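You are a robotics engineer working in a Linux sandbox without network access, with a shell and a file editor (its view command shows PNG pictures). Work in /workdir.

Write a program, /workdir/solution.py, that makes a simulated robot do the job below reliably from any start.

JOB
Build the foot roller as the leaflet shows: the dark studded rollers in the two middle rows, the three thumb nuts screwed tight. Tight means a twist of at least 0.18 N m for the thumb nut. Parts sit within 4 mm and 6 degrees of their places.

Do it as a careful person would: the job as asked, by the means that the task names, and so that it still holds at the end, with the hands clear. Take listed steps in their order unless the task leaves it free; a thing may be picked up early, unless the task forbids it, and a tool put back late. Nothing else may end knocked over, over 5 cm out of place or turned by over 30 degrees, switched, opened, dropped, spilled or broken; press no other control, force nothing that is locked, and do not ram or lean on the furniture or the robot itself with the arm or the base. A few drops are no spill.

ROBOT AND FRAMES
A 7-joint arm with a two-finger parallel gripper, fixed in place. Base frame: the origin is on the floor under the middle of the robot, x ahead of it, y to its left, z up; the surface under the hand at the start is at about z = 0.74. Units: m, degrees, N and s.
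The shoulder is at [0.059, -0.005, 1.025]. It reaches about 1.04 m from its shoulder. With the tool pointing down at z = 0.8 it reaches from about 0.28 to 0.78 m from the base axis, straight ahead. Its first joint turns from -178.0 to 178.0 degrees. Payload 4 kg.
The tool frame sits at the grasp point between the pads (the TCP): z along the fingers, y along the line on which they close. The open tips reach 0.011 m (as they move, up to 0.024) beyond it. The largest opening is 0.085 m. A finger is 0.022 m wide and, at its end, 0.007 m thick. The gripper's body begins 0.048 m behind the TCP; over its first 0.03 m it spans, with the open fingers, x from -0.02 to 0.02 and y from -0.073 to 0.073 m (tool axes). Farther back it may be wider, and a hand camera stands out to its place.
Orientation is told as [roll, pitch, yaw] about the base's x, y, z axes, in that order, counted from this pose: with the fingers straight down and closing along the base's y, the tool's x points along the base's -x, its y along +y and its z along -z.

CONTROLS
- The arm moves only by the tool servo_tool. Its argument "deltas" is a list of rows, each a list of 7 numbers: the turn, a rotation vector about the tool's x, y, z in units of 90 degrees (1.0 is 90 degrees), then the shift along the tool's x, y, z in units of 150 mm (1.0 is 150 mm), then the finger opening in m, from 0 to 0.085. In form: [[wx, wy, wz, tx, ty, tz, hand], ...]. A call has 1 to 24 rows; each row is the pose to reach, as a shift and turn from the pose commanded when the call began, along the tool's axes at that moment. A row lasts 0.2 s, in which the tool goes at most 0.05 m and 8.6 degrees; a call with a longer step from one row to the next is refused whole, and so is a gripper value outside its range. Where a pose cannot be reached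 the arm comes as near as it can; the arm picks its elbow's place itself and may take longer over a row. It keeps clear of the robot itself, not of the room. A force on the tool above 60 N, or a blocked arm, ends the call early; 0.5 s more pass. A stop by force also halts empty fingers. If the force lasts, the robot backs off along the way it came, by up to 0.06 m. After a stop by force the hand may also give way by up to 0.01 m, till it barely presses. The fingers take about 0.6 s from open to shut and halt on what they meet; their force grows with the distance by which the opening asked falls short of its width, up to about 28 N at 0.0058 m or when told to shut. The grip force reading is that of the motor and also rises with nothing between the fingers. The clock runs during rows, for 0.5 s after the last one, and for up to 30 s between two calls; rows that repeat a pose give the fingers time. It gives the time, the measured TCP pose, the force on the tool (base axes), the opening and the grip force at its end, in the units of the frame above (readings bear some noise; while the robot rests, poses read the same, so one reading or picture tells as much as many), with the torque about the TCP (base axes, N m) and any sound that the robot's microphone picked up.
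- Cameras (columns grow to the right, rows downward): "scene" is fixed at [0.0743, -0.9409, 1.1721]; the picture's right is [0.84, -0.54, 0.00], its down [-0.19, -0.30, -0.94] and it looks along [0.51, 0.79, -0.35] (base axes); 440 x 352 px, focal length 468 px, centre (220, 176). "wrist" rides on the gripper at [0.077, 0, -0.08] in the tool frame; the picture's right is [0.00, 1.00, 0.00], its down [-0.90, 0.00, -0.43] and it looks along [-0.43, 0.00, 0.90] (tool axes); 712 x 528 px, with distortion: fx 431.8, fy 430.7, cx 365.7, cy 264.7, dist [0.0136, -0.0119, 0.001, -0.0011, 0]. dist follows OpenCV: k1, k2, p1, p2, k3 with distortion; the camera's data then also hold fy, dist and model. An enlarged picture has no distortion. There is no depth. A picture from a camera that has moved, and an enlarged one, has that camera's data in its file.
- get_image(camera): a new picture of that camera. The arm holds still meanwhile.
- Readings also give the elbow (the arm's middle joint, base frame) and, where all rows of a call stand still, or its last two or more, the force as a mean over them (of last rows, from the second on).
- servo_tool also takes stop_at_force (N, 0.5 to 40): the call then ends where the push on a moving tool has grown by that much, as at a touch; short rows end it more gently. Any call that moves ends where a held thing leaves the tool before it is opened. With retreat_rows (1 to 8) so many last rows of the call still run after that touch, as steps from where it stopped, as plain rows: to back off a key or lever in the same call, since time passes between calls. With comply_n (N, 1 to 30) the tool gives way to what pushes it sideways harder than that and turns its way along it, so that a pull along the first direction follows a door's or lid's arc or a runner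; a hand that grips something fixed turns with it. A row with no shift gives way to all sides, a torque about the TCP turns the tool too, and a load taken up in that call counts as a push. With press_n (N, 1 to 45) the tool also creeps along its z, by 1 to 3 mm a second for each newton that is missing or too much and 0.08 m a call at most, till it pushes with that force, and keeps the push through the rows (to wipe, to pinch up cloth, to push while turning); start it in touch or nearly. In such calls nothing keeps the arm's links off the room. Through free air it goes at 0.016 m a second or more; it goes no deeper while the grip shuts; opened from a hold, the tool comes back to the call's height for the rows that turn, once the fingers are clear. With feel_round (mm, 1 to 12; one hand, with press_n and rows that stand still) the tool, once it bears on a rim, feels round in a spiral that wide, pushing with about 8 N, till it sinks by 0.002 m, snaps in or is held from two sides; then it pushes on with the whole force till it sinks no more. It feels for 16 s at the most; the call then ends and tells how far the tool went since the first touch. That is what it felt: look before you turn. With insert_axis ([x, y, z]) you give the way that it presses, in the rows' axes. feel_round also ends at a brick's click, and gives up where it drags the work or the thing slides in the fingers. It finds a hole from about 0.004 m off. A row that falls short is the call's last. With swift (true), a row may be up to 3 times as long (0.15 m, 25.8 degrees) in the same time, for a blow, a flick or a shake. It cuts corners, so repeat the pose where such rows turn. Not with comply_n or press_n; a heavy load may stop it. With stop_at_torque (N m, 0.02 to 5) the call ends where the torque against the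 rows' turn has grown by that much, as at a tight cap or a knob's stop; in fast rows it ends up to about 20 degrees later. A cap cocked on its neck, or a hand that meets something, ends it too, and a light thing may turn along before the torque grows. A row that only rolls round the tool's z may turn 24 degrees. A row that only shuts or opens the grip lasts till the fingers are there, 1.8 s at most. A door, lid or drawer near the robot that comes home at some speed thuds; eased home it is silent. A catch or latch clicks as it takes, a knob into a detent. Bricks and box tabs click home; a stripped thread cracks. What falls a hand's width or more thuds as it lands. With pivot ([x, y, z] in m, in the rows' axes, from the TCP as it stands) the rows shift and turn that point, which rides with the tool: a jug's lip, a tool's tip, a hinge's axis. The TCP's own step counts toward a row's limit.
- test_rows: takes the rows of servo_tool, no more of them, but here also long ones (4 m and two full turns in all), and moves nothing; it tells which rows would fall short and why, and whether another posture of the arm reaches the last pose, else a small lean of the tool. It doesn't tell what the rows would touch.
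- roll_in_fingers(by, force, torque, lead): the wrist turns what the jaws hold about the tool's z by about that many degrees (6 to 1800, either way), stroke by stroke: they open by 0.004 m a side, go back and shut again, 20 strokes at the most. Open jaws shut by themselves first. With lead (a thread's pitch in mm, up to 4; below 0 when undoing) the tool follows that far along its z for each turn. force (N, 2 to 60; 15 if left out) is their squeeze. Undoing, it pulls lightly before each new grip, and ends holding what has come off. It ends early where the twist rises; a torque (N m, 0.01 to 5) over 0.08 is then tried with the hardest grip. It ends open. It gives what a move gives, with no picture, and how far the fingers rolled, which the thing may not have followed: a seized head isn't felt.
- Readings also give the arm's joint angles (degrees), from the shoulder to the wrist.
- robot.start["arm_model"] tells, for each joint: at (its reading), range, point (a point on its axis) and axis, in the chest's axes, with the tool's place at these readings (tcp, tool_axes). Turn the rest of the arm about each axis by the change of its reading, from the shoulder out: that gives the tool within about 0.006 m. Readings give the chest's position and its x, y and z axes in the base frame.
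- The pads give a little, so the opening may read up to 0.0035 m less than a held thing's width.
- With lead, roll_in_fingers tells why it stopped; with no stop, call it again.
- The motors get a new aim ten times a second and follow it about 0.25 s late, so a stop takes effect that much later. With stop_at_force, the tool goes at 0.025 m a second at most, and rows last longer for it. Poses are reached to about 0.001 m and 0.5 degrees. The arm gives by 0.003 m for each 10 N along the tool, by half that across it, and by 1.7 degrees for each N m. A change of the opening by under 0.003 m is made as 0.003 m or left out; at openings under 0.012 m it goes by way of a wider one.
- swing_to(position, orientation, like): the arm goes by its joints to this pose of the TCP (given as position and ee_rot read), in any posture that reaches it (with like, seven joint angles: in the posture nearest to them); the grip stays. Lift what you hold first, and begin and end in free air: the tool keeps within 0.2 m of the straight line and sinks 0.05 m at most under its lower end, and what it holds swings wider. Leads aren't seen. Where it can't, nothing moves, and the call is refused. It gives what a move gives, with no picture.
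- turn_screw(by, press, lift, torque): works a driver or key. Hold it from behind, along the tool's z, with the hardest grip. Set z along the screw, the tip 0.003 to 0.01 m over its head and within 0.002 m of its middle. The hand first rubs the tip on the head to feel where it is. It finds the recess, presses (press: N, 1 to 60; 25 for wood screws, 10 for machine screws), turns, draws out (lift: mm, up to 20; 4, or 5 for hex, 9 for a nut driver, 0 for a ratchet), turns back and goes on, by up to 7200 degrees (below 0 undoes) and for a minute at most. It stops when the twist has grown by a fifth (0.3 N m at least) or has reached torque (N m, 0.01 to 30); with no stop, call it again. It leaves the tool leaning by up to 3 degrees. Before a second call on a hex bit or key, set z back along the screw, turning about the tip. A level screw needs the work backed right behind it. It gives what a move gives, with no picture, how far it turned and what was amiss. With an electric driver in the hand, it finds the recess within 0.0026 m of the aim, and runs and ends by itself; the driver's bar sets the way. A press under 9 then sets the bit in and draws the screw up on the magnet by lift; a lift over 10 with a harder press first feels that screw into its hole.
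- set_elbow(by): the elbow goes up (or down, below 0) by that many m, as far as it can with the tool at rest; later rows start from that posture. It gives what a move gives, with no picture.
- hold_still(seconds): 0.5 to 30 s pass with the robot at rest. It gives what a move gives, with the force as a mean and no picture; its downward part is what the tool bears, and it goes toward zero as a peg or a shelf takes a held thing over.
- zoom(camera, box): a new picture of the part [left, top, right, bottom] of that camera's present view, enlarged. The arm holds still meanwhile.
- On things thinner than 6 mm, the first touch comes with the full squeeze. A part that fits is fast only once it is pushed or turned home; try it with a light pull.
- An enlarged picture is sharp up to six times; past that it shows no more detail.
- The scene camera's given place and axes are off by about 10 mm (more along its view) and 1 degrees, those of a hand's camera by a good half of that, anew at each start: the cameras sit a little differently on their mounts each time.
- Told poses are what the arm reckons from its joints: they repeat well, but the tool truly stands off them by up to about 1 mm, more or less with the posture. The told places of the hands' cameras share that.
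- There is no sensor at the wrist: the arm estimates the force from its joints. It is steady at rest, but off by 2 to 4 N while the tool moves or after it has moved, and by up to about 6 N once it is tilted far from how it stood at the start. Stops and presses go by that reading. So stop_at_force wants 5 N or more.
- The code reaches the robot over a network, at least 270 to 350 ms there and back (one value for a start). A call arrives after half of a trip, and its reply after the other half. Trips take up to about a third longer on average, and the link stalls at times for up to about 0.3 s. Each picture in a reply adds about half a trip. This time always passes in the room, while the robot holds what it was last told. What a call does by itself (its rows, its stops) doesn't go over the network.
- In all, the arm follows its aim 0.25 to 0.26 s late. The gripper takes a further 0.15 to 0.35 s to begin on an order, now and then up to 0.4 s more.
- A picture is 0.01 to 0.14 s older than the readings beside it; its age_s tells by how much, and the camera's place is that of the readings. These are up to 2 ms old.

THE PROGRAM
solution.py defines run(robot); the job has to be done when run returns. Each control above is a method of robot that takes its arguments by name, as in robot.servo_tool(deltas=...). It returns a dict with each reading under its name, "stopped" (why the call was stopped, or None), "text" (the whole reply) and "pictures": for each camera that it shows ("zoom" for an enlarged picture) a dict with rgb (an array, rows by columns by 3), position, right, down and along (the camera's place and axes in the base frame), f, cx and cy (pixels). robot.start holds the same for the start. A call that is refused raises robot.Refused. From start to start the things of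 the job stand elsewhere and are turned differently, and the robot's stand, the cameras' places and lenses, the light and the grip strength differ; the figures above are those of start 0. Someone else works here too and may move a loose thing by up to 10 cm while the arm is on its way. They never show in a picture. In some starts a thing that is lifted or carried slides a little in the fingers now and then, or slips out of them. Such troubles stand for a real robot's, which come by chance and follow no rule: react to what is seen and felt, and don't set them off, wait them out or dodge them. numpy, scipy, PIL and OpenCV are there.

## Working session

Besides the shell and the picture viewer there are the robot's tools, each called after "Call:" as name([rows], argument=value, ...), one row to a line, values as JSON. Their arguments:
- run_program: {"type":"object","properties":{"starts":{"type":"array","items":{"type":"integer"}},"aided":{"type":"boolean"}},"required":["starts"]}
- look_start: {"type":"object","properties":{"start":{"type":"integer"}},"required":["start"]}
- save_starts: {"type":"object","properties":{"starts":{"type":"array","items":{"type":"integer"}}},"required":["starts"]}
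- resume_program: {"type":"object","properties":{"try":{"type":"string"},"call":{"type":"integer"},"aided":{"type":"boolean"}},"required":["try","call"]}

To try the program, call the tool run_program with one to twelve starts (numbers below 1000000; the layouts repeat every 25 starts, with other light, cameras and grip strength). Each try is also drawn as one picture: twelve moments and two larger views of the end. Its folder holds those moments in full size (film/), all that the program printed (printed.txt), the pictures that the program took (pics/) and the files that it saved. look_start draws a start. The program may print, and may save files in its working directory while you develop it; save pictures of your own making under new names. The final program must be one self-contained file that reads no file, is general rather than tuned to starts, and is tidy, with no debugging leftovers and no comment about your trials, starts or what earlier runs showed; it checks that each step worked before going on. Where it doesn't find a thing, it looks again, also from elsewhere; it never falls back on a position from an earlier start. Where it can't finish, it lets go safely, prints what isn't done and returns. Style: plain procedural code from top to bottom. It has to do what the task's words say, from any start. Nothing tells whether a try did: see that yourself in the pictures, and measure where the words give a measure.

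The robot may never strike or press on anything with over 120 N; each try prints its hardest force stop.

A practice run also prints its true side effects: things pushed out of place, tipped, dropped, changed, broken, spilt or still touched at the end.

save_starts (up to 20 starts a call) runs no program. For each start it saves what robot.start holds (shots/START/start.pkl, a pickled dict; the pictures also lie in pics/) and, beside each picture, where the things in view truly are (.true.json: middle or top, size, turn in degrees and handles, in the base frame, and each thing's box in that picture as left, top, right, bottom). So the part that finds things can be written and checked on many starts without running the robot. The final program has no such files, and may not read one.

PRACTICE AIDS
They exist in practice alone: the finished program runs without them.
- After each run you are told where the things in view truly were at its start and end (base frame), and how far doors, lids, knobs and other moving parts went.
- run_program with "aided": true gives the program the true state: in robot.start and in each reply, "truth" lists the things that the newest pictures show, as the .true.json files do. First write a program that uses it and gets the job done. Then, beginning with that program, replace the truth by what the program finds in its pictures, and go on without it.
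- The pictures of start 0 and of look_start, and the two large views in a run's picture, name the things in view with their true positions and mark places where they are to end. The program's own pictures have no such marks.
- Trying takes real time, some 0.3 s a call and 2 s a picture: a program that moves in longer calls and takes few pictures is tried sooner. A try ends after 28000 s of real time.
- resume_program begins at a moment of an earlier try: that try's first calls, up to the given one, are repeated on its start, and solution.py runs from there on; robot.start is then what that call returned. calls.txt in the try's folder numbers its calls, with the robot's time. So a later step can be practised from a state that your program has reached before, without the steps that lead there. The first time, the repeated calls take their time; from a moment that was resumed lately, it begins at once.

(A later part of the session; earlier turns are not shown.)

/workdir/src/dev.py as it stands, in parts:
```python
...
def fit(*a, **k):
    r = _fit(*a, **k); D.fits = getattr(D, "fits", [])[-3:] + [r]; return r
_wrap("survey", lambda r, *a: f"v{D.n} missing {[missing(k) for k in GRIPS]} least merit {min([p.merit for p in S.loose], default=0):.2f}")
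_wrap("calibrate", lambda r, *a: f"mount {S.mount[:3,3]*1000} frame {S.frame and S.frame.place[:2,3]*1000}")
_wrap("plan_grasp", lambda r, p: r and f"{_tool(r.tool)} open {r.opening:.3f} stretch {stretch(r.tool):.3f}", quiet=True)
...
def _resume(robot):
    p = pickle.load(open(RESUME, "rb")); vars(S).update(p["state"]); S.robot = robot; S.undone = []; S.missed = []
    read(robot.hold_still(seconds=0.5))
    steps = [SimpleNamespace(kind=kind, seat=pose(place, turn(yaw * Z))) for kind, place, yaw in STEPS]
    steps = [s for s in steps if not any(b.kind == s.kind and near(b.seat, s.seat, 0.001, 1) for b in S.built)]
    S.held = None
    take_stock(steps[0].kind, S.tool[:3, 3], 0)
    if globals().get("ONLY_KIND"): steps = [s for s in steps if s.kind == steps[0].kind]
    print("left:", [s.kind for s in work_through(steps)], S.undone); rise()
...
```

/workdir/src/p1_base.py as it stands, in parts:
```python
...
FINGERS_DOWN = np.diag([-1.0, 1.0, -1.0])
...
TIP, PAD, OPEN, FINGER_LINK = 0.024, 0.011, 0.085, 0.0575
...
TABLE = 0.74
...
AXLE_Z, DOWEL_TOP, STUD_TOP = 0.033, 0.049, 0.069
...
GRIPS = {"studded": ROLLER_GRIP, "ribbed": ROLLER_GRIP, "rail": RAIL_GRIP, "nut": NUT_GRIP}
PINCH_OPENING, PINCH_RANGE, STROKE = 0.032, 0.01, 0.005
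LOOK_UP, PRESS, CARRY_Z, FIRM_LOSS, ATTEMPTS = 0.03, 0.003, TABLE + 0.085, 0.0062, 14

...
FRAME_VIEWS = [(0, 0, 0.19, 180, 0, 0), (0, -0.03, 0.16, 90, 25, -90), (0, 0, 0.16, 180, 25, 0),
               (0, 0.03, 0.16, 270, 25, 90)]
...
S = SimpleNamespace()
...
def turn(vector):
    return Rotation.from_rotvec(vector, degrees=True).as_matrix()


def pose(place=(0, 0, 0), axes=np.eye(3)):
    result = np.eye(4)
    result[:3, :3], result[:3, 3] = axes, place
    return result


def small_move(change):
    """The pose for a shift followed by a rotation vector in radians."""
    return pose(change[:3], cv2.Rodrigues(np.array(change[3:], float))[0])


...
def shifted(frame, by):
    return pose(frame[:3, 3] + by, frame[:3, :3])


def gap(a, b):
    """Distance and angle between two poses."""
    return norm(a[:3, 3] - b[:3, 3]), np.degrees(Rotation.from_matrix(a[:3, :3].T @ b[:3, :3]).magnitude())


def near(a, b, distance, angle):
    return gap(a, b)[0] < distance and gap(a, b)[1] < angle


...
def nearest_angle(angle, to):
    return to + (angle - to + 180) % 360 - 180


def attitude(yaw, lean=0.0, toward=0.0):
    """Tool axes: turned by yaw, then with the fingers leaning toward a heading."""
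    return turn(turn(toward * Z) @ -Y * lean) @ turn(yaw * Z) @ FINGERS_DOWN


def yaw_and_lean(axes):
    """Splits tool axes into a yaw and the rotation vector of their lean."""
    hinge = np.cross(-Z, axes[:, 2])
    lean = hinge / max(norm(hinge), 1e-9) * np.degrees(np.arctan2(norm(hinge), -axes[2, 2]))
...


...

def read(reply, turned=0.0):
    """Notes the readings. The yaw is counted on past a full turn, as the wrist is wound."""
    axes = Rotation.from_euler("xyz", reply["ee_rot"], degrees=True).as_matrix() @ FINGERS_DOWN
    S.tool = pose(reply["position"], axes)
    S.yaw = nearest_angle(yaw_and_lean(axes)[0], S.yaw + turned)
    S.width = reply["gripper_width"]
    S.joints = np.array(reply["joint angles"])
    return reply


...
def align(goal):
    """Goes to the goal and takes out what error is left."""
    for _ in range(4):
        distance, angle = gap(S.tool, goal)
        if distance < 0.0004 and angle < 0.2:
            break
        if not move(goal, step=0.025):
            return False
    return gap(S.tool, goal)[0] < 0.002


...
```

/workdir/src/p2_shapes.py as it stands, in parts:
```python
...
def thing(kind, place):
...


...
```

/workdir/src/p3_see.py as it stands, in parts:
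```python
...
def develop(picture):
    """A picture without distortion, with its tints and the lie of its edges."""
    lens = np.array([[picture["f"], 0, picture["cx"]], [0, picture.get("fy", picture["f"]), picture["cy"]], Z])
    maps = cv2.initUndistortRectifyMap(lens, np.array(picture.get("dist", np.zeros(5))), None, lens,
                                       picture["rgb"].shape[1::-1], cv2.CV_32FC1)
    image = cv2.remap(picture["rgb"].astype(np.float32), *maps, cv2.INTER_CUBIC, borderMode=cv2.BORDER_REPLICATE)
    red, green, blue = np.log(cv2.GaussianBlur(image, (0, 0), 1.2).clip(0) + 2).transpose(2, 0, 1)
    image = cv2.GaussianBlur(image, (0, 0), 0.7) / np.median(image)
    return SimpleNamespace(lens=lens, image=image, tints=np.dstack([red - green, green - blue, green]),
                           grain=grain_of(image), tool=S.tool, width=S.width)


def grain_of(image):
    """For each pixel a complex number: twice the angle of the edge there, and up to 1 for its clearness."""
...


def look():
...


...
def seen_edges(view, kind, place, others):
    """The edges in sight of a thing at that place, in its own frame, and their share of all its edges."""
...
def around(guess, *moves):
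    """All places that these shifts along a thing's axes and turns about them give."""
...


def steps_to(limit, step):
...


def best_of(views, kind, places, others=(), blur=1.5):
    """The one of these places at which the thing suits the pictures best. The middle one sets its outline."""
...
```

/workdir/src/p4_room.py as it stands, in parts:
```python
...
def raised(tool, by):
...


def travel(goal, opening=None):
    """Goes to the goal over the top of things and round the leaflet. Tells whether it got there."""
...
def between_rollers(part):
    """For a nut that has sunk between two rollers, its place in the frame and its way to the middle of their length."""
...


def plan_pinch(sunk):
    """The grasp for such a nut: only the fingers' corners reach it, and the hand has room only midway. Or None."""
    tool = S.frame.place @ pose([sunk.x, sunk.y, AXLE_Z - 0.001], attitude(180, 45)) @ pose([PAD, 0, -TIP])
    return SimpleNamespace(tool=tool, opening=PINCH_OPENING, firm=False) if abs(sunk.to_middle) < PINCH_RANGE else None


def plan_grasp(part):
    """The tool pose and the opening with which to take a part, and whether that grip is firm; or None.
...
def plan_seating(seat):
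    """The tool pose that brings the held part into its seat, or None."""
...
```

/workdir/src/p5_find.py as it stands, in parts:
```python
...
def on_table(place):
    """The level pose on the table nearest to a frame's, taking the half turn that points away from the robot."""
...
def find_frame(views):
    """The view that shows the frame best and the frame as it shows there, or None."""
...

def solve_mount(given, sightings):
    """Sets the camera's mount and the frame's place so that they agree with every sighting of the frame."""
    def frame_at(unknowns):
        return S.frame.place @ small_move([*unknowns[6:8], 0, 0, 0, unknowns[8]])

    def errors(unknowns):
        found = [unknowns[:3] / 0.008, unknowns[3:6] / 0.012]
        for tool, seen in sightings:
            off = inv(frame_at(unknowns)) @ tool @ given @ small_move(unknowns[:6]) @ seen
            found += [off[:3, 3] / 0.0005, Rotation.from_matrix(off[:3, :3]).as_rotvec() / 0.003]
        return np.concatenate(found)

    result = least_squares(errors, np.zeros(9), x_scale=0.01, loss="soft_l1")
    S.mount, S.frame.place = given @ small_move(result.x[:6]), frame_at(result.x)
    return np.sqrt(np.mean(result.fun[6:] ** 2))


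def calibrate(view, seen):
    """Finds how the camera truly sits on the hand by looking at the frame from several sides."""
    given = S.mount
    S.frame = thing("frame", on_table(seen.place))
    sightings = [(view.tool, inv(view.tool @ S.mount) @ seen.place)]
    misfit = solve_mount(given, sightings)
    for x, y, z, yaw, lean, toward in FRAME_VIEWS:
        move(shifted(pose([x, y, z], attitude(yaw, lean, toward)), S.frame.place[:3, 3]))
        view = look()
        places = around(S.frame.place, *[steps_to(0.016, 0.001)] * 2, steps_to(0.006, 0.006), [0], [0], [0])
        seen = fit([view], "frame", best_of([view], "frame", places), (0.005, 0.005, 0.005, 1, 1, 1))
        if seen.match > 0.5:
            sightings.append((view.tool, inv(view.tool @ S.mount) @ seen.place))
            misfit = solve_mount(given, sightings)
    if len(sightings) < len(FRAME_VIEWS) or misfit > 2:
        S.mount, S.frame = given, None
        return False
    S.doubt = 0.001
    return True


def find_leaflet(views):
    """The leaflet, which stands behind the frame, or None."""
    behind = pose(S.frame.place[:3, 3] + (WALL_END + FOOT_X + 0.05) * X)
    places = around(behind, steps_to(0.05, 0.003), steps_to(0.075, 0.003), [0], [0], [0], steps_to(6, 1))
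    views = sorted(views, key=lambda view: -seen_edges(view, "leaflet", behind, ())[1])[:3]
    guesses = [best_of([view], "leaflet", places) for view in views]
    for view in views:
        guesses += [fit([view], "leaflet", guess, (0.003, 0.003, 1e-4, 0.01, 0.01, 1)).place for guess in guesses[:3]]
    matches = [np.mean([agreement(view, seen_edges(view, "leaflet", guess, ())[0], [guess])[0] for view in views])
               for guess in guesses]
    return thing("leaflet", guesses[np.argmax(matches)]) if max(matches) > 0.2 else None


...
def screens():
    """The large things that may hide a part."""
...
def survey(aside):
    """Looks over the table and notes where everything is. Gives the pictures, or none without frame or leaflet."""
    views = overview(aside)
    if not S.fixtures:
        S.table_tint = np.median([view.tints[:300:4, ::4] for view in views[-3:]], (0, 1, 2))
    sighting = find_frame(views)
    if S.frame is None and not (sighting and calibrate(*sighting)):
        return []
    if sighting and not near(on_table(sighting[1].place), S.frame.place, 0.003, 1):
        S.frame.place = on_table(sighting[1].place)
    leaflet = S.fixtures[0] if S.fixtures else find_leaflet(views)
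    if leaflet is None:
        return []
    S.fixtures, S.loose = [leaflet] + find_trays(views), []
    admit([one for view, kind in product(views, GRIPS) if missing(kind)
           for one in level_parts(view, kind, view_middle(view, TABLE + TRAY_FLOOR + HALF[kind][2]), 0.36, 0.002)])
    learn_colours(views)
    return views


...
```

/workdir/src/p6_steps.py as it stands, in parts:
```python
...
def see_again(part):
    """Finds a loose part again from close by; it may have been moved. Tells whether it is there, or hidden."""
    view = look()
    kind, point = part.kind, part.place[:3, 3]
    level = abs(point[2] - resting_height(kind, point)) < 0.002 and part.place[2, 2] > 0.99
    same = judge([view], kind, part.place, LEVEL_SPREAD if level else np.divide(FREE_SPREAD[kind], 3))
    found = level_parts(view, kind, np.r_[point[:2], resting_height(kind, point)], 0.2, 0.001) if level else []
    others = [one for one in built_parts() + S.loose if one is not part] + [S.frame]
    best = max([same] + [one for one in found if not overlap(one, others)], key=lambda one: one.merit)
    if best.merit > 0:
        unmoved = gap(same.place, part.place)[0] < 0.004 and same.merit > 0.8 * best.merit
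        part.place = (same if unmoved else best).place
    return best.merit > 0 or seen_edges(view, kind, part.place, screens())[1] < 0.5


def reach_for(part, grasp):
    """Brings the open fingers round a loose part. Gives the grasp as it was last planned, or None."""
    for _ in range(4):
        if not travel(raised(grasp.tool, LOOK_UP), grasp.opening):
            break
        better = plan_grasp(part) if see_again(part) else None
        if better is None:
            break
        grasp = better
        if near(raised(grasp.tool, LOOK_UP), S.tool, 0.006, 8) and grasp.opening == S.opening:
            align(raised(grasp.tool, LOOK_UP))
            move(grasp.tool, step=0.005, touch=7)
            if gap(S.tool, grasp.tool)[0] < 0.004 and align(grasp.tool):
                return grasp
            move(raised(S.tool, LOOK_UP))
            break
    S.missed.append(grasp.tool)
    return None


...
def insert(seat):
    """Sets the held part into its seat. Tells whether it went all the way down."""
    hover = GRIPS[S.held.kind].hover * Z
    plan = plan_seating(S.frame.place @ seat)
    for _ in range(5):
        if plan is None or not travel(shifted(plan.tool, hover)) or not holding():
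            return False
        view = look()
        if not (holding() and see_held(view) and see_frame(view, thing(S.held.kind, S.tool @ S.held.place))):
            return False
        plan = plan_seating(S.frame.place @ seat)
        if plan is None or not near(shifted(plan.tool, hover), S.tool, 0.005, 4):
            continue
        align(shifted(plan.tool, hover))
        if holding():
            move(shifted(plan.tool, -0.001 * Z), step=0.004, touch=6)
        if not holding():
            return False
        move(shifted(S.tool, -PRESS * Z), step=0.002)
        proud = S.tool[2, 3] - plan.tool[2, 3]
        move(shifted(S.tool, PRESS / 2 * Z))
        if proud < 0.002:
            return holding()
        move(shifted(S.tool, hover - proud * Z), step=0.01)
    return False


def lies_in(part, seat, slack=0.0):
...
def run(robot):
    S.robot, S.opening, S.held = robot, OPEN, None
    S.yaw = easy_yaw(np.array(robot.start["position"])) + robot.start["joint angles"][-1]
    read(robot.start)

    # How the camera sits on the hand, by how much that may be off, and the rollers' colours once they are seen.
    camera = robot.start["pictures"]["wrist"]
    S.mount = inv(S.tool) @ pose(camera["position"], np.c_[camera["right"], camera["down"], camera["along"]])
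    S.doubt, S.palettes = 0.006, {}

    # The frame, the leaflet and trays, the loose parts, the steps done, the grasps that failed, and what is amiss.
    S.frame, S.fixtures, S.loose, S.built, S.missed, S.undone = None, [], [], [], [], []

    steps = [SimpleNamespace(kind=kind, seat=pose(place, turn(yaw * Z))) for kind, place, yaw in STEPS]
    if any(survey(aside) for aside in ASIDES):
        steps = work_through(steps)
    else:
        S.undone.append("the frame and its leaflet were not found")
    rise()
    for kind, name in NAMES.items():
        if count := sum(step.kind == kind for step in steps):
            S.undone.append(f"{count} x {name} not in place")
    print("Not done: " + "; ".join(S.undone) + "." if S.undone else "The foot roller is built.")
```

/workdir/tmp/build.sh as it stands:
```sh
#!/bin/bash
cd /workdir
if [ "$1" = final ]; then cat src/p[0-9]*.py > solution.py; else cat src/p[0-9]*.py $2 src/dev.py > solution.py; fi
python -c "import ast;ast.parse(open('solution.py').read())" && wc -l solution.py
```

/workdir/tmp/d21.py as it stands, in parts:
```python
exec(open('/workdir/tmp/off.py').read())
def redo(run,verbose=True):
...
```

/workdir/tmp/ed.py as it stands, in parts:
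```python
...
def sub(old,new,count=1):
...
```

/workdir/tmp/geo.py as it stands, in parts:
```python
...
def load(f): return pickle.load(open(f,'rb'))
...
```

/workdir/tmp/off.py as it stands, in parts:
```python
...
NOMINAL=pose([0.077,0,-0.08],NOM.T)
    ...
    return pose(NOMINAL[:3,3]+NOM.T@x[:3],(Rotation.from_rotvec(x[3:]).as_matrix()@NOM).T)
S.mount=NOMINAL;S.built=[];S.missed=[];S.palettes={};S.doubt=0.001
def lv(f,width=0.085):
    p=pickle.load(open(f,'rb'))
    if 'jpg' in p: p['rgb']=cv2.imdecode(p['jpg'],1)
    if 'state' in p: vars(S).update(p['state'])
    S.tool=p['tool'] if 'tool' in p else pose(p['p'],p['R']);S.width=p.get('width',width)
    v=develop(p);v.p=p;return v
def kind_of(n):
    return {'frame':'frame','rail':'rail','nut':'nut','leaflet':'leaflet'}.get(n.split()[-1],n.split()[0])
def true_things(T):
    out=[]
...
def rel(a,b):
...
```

```bash
cd /workdir; cp -r src src_v2; cat tmp/ed.py; cat > tmp/e.py <<'E'
exec(open('/workdir/tmp/ed.py').read())
sub('''def read(reply, turned=0.0):
    """Notes the readings. The yaw is counted on past a full turn, as the wrist is wound."""
    axes = Rotation.from_euler("xyz", reply["ee_rot"], degrees=True).as_matrix() @ FINGERS_DOWN
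    S.tool = pose(reply["position"], axes)
    S.yaw = nearest_angle(yaw_and_lean(axes)[0], S.yaw + turned)
''','''def arm_chain(reply, offsets):
    """How the hand has moved since the arm's model was made, with these offsets added to the joints' readings."""
    chain = pose(reply["chest position"], np.transpose(reply["chest axes"]))
    angles = np.subtract(reply["joint angles"], S.arm["at"]) + offsets
    for point, axes in zip(np.array(S.arm["point"]), turn(angles[:, None] * S.arm["axis"])):
        chain = chain @ pose(point - axes @ point, axes)
    return chain


def true_pose(reply, offsets):
    """Where the tool stands at these readings if the joints read off by these offsets."""
    axes = Rotation.from_euler("xyz", reply["ee_rot"], degrees=True).as_matrix() @ FINGERS_DOWN
    return arm_chain(reply, offsets) @ inv(arm_chain(reply, 0)) @ pose(reply["position"], axes)


def read(reply, turned=0.0):
    """Notes the readings. The yaw is counted on past a full turn, as the wrist is wound."""
    S.reply, S.tool = reply, true_pose(reply, S.offsets)
    S.yaw = nearest_angle(yaw_and_lean(S.tool[:3, :3])[0], S.yaw + turned)
''')
sub('''grain=grain_of(image), tool=S.tool, width=S.width)''','''grain=grain_of(image), reply=S.reply, tool=S.tool, width=S.width)''')
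sub('''    """Goes to the goal and takes out what error is left."""
    for _ in range(4):
        distance, angle = gap(S.tool, goal)
        if distance < 0.0004 and angle < 0.2:
            break
        if not move(goal, step=0.025):
            return False
''','''    """Goes to the goal and takes out what error is left, unless something is in the way."""
    before = np.inf
    for _ in range(4):
        distance, angle = gap(S.tool, goal)
        if distance < 0.0004 and angle < 0.2 or distance > max(0.002, 0.8 * before):
            break
        if not move(goal, step=0.025):
            return False
        before = distance
''')
s=open('/workdir/src/p5_find.py').read()
a=s.index('def solve_mount');b=s.index('def find_leaflet')
s=s[:a]+'''def solve_mount(given, sightings):
    """Sets the camera's mount, the frame's place and the joints' offsets to suit every sighting. Gives the misfit."""
    def places(unknowns):
        return given @ small_move(unknowns[:6]), S.frame.place @ small_move([*unknowns[6:8], 0, 0, 0, unknowns[8]])

    def errors(unknowns):
        mount, frame = places(unknowns)
        found = [unknowns[:3] / 0.008, unknowns[3:6] / 0.012, unknowns[9:] / 0.1]
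        for view, seen in sightings:
            off = inv(frame) @ true_pose(view.reply, unknowns[9:]) @ mount @ seen
            found += [off[:3, 3] / 0.0005, Rotation.from_matrix(off[:3, :3]).as_rotvec() / 0.003]
        return np.concatenate(found)

    result = least_squares(errors, np.zeros(16), x_scale=[0.01] * 9 + [0.1] * 7, loss="soft_l1")
    (S.mount, S.frame.place), S.offsets = places(result.x), result.x[9:]
    return np.sqrt(np.mean(result.fun[13:] ** 2))


def sight_frame(view):
    """The frame's pose to the camera in a picture, or None."""
    view.tool = true_pose(view.reply, S.offsets)
    places = around(S.frame.place, *[steps_to(0.016, 0.001)] * 2, steps_to(0.006, 0.006), [0], [0], [0])
    seen = fit([view], "frame", best_of([view], "frame", places), (0.005, 0.005, 0.005, 1, 1, 1))
    return inv(view.tool @ S.mount) @ seen.place if seen.match > 0.5 else None


def calibrate(view, seen):
    """Finds how the camera truly sits on the hand by looking at the frame from several sides."""
    given, views = S.mount, [view]
    S.frame = thing("frame", on_table(seen.place))
    solve_mount(given, [(view, inv(view.tool @ S.mount) @ seen.place)])
    for x, y, z, yaw, lean, toward in FRAME_VIEWS:
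        move(shifted(pose([x, y, z], attitude(yaw, lean, toward)), S.frame.place[:3, 3]))
        views.append(look())
        sightings = [(view, seen) for view in views if (seen := sight_frame(view)) is not None]
        misfit = solve_mount(given, sightings) if sightings else np.inf
    if len(sightings) < len(FRAME_VIEWS) or misfit > 2:
        S.mount, S.offsets, S.frame = given, 0, None
        return False
    S.doubt = 0.001
    return True


'''+s[b:]
open('/workdir/src/p5_find.py','w').write(s)
sub('''    if S.frame is None and not (sighting and calibrate(*sighting)):
        return []
    if sighting and not near(on_table(sighting[1].place), S.frame.place, 0.003, 1):
        S.frame.place = on_table(sighting[1].place)
''','''    if S.frame is None:
        if not (sighting and calibrate(*sighting)):
            return []
        for view in views:
            view.tool = true_pose(view.reply, S.offsets)
    elif sighting and not near(on_table(sighting[1].place), S.frame.place, 0.003, 1):
        S.frame.place = on_table(sighting[1].place)
''')
sub('''    S.robot, S.opening, S.held = robot, OPEN, None
''','''    S.robot, S.arm, S.offsets, S.opening, S.held = robot, robot.start["arm_model"], 0, OPEN, None
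''')
sub('''    return best.merit > 0 or seen_edges(view, kind, part.place, screens())[1] < 0.5
''','''    return best.merit > 0 or bool(between_rollers(part)) or seen_edges(view, kind, part.place, screens())[1] < 0.5
''')
sub('''        if not travel(raised(grasp.tool, LOOK_UP), grasp.opening):
            break
        better = plan_grasp(part) if see_again(part) else None
        if better is None:
''','''        planned_for = part.place
        if not (travel(raised(grasp.tool, LOOK_UP), grasp.opening) and see_again(part)):
            break
        better = grasp if near(part.place, planned_for, 0.0008, 2) else plan_grasp(part)
        if better is None:
''')
sub('''            if gap(S.tool, grasp.tool)[0] < 0.004 and align(grasp.tool):
''','''            if gap(S.tool, grasp.tool)[0] < 0.004 and (between_rollers(part) or align(grasp.tool)):
''')
sub('''    tool = S.frame.place @ pose([sunk.x, sunk.y, AXLE_Z - 0.001], attitude(180, 45)) @ pose([PAD, 0, -TIP])
''','''    # Behind the studs the hand stands steeper to clear them, which brings the corners forward in the gap.
    lean, x = (41, sunk.x - 0.002) if sunk.x > 0 else (45, sunk.x)
    tool = S.frame.place @ pose([x, sunk.y, AXLE_Z - 0.001], attitude(180, lean)) @ pose([PAD, 0, -TIP])
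''')
sub('''    """Sets the held part into its seat. Tells whether it went all the way down."""
    hover = GRIPS[S.held.kind].hover * Z
    plan = plan_seating(S.frame.place @ seat)
    for _ in range(5):
''','''    """Sets the held part into its seat, or a little to one side if it catches. Tells whether it went right down."""
    hover = GRIPS[S.held.kind].hover * Z
    aims = [shifted(seat, NUDGE * way) for way in (0 * X, X, -X, Y, -Y)]
    plan = plan_seating(S.frame.place @ seat)
    for _ in range(9):
''')
sub('''        plan = plan_seating(S.frame.place @ seat)
        if plan is None or not near(''','''        plan = plan_seating(S.frame.place @ aims[0])
        if plan is None or not near(''')
sub('''        move(shifted(S.tool, hover - proud * Z), step=0.01)
    return False
''','''        move(shifted(S.tool, hover - proud * Z), step=0.01)
        aims = aims[1:] + aims[:1]
    return False
''')
sub('''LOOK_UP, PRESS, CARRY_Z, FIRM_LOSS, ATTEMPTS = 0.03, 0.003, TABLE + 0.085, 0.0062, 14''','''LOOK_UP, PRESS, NUDGE, CARRY_Z, FIRM_LOSS, ATTEMPTS = 0.03, 0.003, 0.0015, TABLE + 0.085, 0.0062, 14''')
E
python tmp/e.py
python - <<'E'
s=open('/workdir/tmp/off.py').read()
s=s.replace("""S.width=p.get('width',width)
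""","""S.width=p.get('width',width)
    if 'state' in p and 'reply' not in p['state']:
        S.offsets=0
        S.reply={'position':S.tool[:3,3],'ee_rot':Rotation.from_matrix(S.tool[:3,:3]@FINGERS_DOWN).as_euler('xyz',degrees=True),'joint angles':S.joints,'chest position':[0,0,1.025],'chest axes':np.eye(3)}
""").replace("S.mount=NOMINAL;","S.arm=pickle.load(open('/workdir/shots/0/start.pkl','rb'))['arm_model'];S.reply=None;S.mount=NOMINAL;")
open('/workdir/tmp/off.py','w').write(s)
s=open('/workdir/src/dev.py').read()
s=s.replace("""vars(S).update(p["state"]); S.robot = robot;""","""S.offsets = 0; S.arm = pickle.load(open("/workdir/shots/0/start.pkl", "rb"))["arm_model"]; vars(S).update(p["state"]); S.robot = robot;""")
s=s.replace("""f"mount {S.mount[:3,3]*1000} frame""","""f"off {np.round(np.multiply(S.offsets, 100))} mount {S.mount[:3,3]*1000} frame""")
open('/workdir/src/dev.py','w').write(s)
E
cat > tmp/d26.py <<'E'
exec(open('/workdir/tmp/off.py').read())
_sm=solve_mount
def solve_mount(g,s):
    r=_sm(g,s);LAST[:]=[r,len(s)];return r
LAST=[]
def move(*a,**k): return True
for run in sys.argv[1:]:
    vs=[lv(f'/workdir/runs/{run}/v{k:03d}.pkl') for k in range(1,12)]
    p=pickle.load(open(f'/workdir/runs/{run}/v001.pkl','rb'))
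    vars(S).update(p['state']);S.frame=None;S.built=[];S.offsets=0;S.doubt=0.006
    S.table_tint = np.median([view.tints[:300:4, ::4] for view in vs[4:7]], (0, 1, 2))
    it=iter(vs[7:]);look=lambda:next(it)
    s=find_frame(vs[:7]);t=time.time()
    ok=calibrate(*s)
    T=[t for v in vs for t in (v.p['truth'] or []) if t['name'].endswith('frame')]
    print(run,ok,round(LAST[0],2),LAST[1],rel(NOMINAL,S.mount),S.offsets,S.frame.place[:2,3]*1000-np.array(T[0]['centre'][:2])*1000 if T else '',round(time.time()-t))
E
python tmp/d26.py 035_start4{0,1,2,3,4,5,6,7} 023_start3{3,4,5,6,7,9} 018_start{16,26,27}
```

```text
import sys,glob
def sub(old,new,count=1):
    hits=[f for f in sorted(glob.glob('/workdir/src/*.py')) if old in open(f).read()]
    assert len(hits)==1,(hits,old[:80])
    s=open(hits[0]).read(); assert s.count(old)==count,(s.count(old),old[:80])
    open(hits[0],'w').write(s.replace(old,new))
035_start40 True 0.41 5 [-0.37  0.5  -7.   -0.13  0.09 -0.37] [ 0.   -0.01  0.02 -0.04 -0.03 -0.03  0.01] [ 0.15 -0.58] 2
035_start41 True 0.58 5 [ 2.94  0.69  6.41  0.35  0.01 -0.34] [ 0.    0.09 -0.16  0.   -0.13  0.13  0.01] [0.58 1.24] 2
035_start42 True 0.48 5 [ 1.77 -4.54 -0.42  0.38  0.19  0.43] [ 0.    0.01 -0.02 -0.   -0.04  0.   -0.  ] [ 0.19 -0.43] 2
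035_start43 True 0.34 5 [-1.4   4.    0.76 -0.16 -0.25  0.74] [ 0.    0.    0.07 -0.01 -0.   -0.   -0.01] [-0.43 -2.  ] 1
035_start44 True 0.5 5 [  5.5    0.94 -13.29  -0.55  -0.04   0.1 ] [-0.   -0.03 -0.01 -0.02 -0.02 -0.01 -0.  ] [0.96 0.16] 2
035_start45 True 0.41 5 [ 0.46  2.15  5.69  0.33 -0.62 -0.15] [ 0.    0.    0.08  0.01 -0.04 -0.05 -0.  ] [ 0.58 -0.06] 1
035_start46 True 0.38 5 [3.06 0.37 6.93 0.13 0.08 0.05] [ 0.   -0.02  0.01 -0.01 -0.01 -0.01 -0.  ] [0.26 0.27] 1
035_start47 True 0.35 5 [ 0.89 -1.16  4.93  0.2   0.35  0.19] [ 0.   -0.01 -0.   -0.01 -0.04 -0.06 -0.  ] [0.52 0.62] 1
023_start33 True 0.47 5 [-4.73  1.58  8.09 -0.61  0.12  0.22] [ 0.   -0.01 -0.01  0.01 -0.05 -0.02 -0.  ] [0.65 0.28] 1
023_start34 True 0.38 5 [ 1.93  2.4   4.66 -0.09  0.09 -0.21] [ 0.   -0.    0.02 -0.   -0.02 -0.02  0.01] [0.25 0.32] 1
023_start35 True 0.4 5 [-0.02 -1.76 -5.32  0.36  0.11  0.61] [ 0.   -0.04  0.04 -0.02 -0.04 -0.05 -0.01] [ 0.96 -0.83] 1
023_start36 True 0.48 5 [ 1.69 -6.9  -5.16 -0.26 -0.19 -0.03] [-0.   -0.01 -0.05 -0.04 -0.13 -0.04  0.  ] [0.15 1.28] 1
023_start37 True 0.44 5 [ 0.47 -0.21  1.24  0.16  0.24  0.01] [-0.    0.02  0.03  0.   -0.04 -0.02  0.  ] [ 0.55 -0.23] 1
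023_start39 True 0.4 5 [-1.54  2.4   2.29  0.44  0.15 -0.  ] [ 0.   -0.   -0.01 -0.02 -0.03  0.01  0.  ] [ 0.73 -0.09] 1
018_start16 True 0.45 5 [-4.91  4.13  1.83 -0.07  0.25  0.81] [-0.   -0.    0.   -0.04 -0.06 -0.06 -0.01] [1.11 0.64] 1
018_start26 True 0.57 5 [-1.32 -1.71  6.81 -0.48  0.31  0.06] [-0.    0.01  0.08 -0.02 -0.03 -0.01  0.  ] [0.59 0.07] 1
018_start27 True 0.39 5 [ 0.44 -6.21 -8.16 -0.09  0.61 -0.05] [ 0.    0.02  0.    0.03 -0.06  0.04  0.01] [-0.04  0.29] 1
```

```bash
cd /workdir; tmp/build.sh dev; awk 'length>120' src/p*.py
```

```text
1661 solution.py
```

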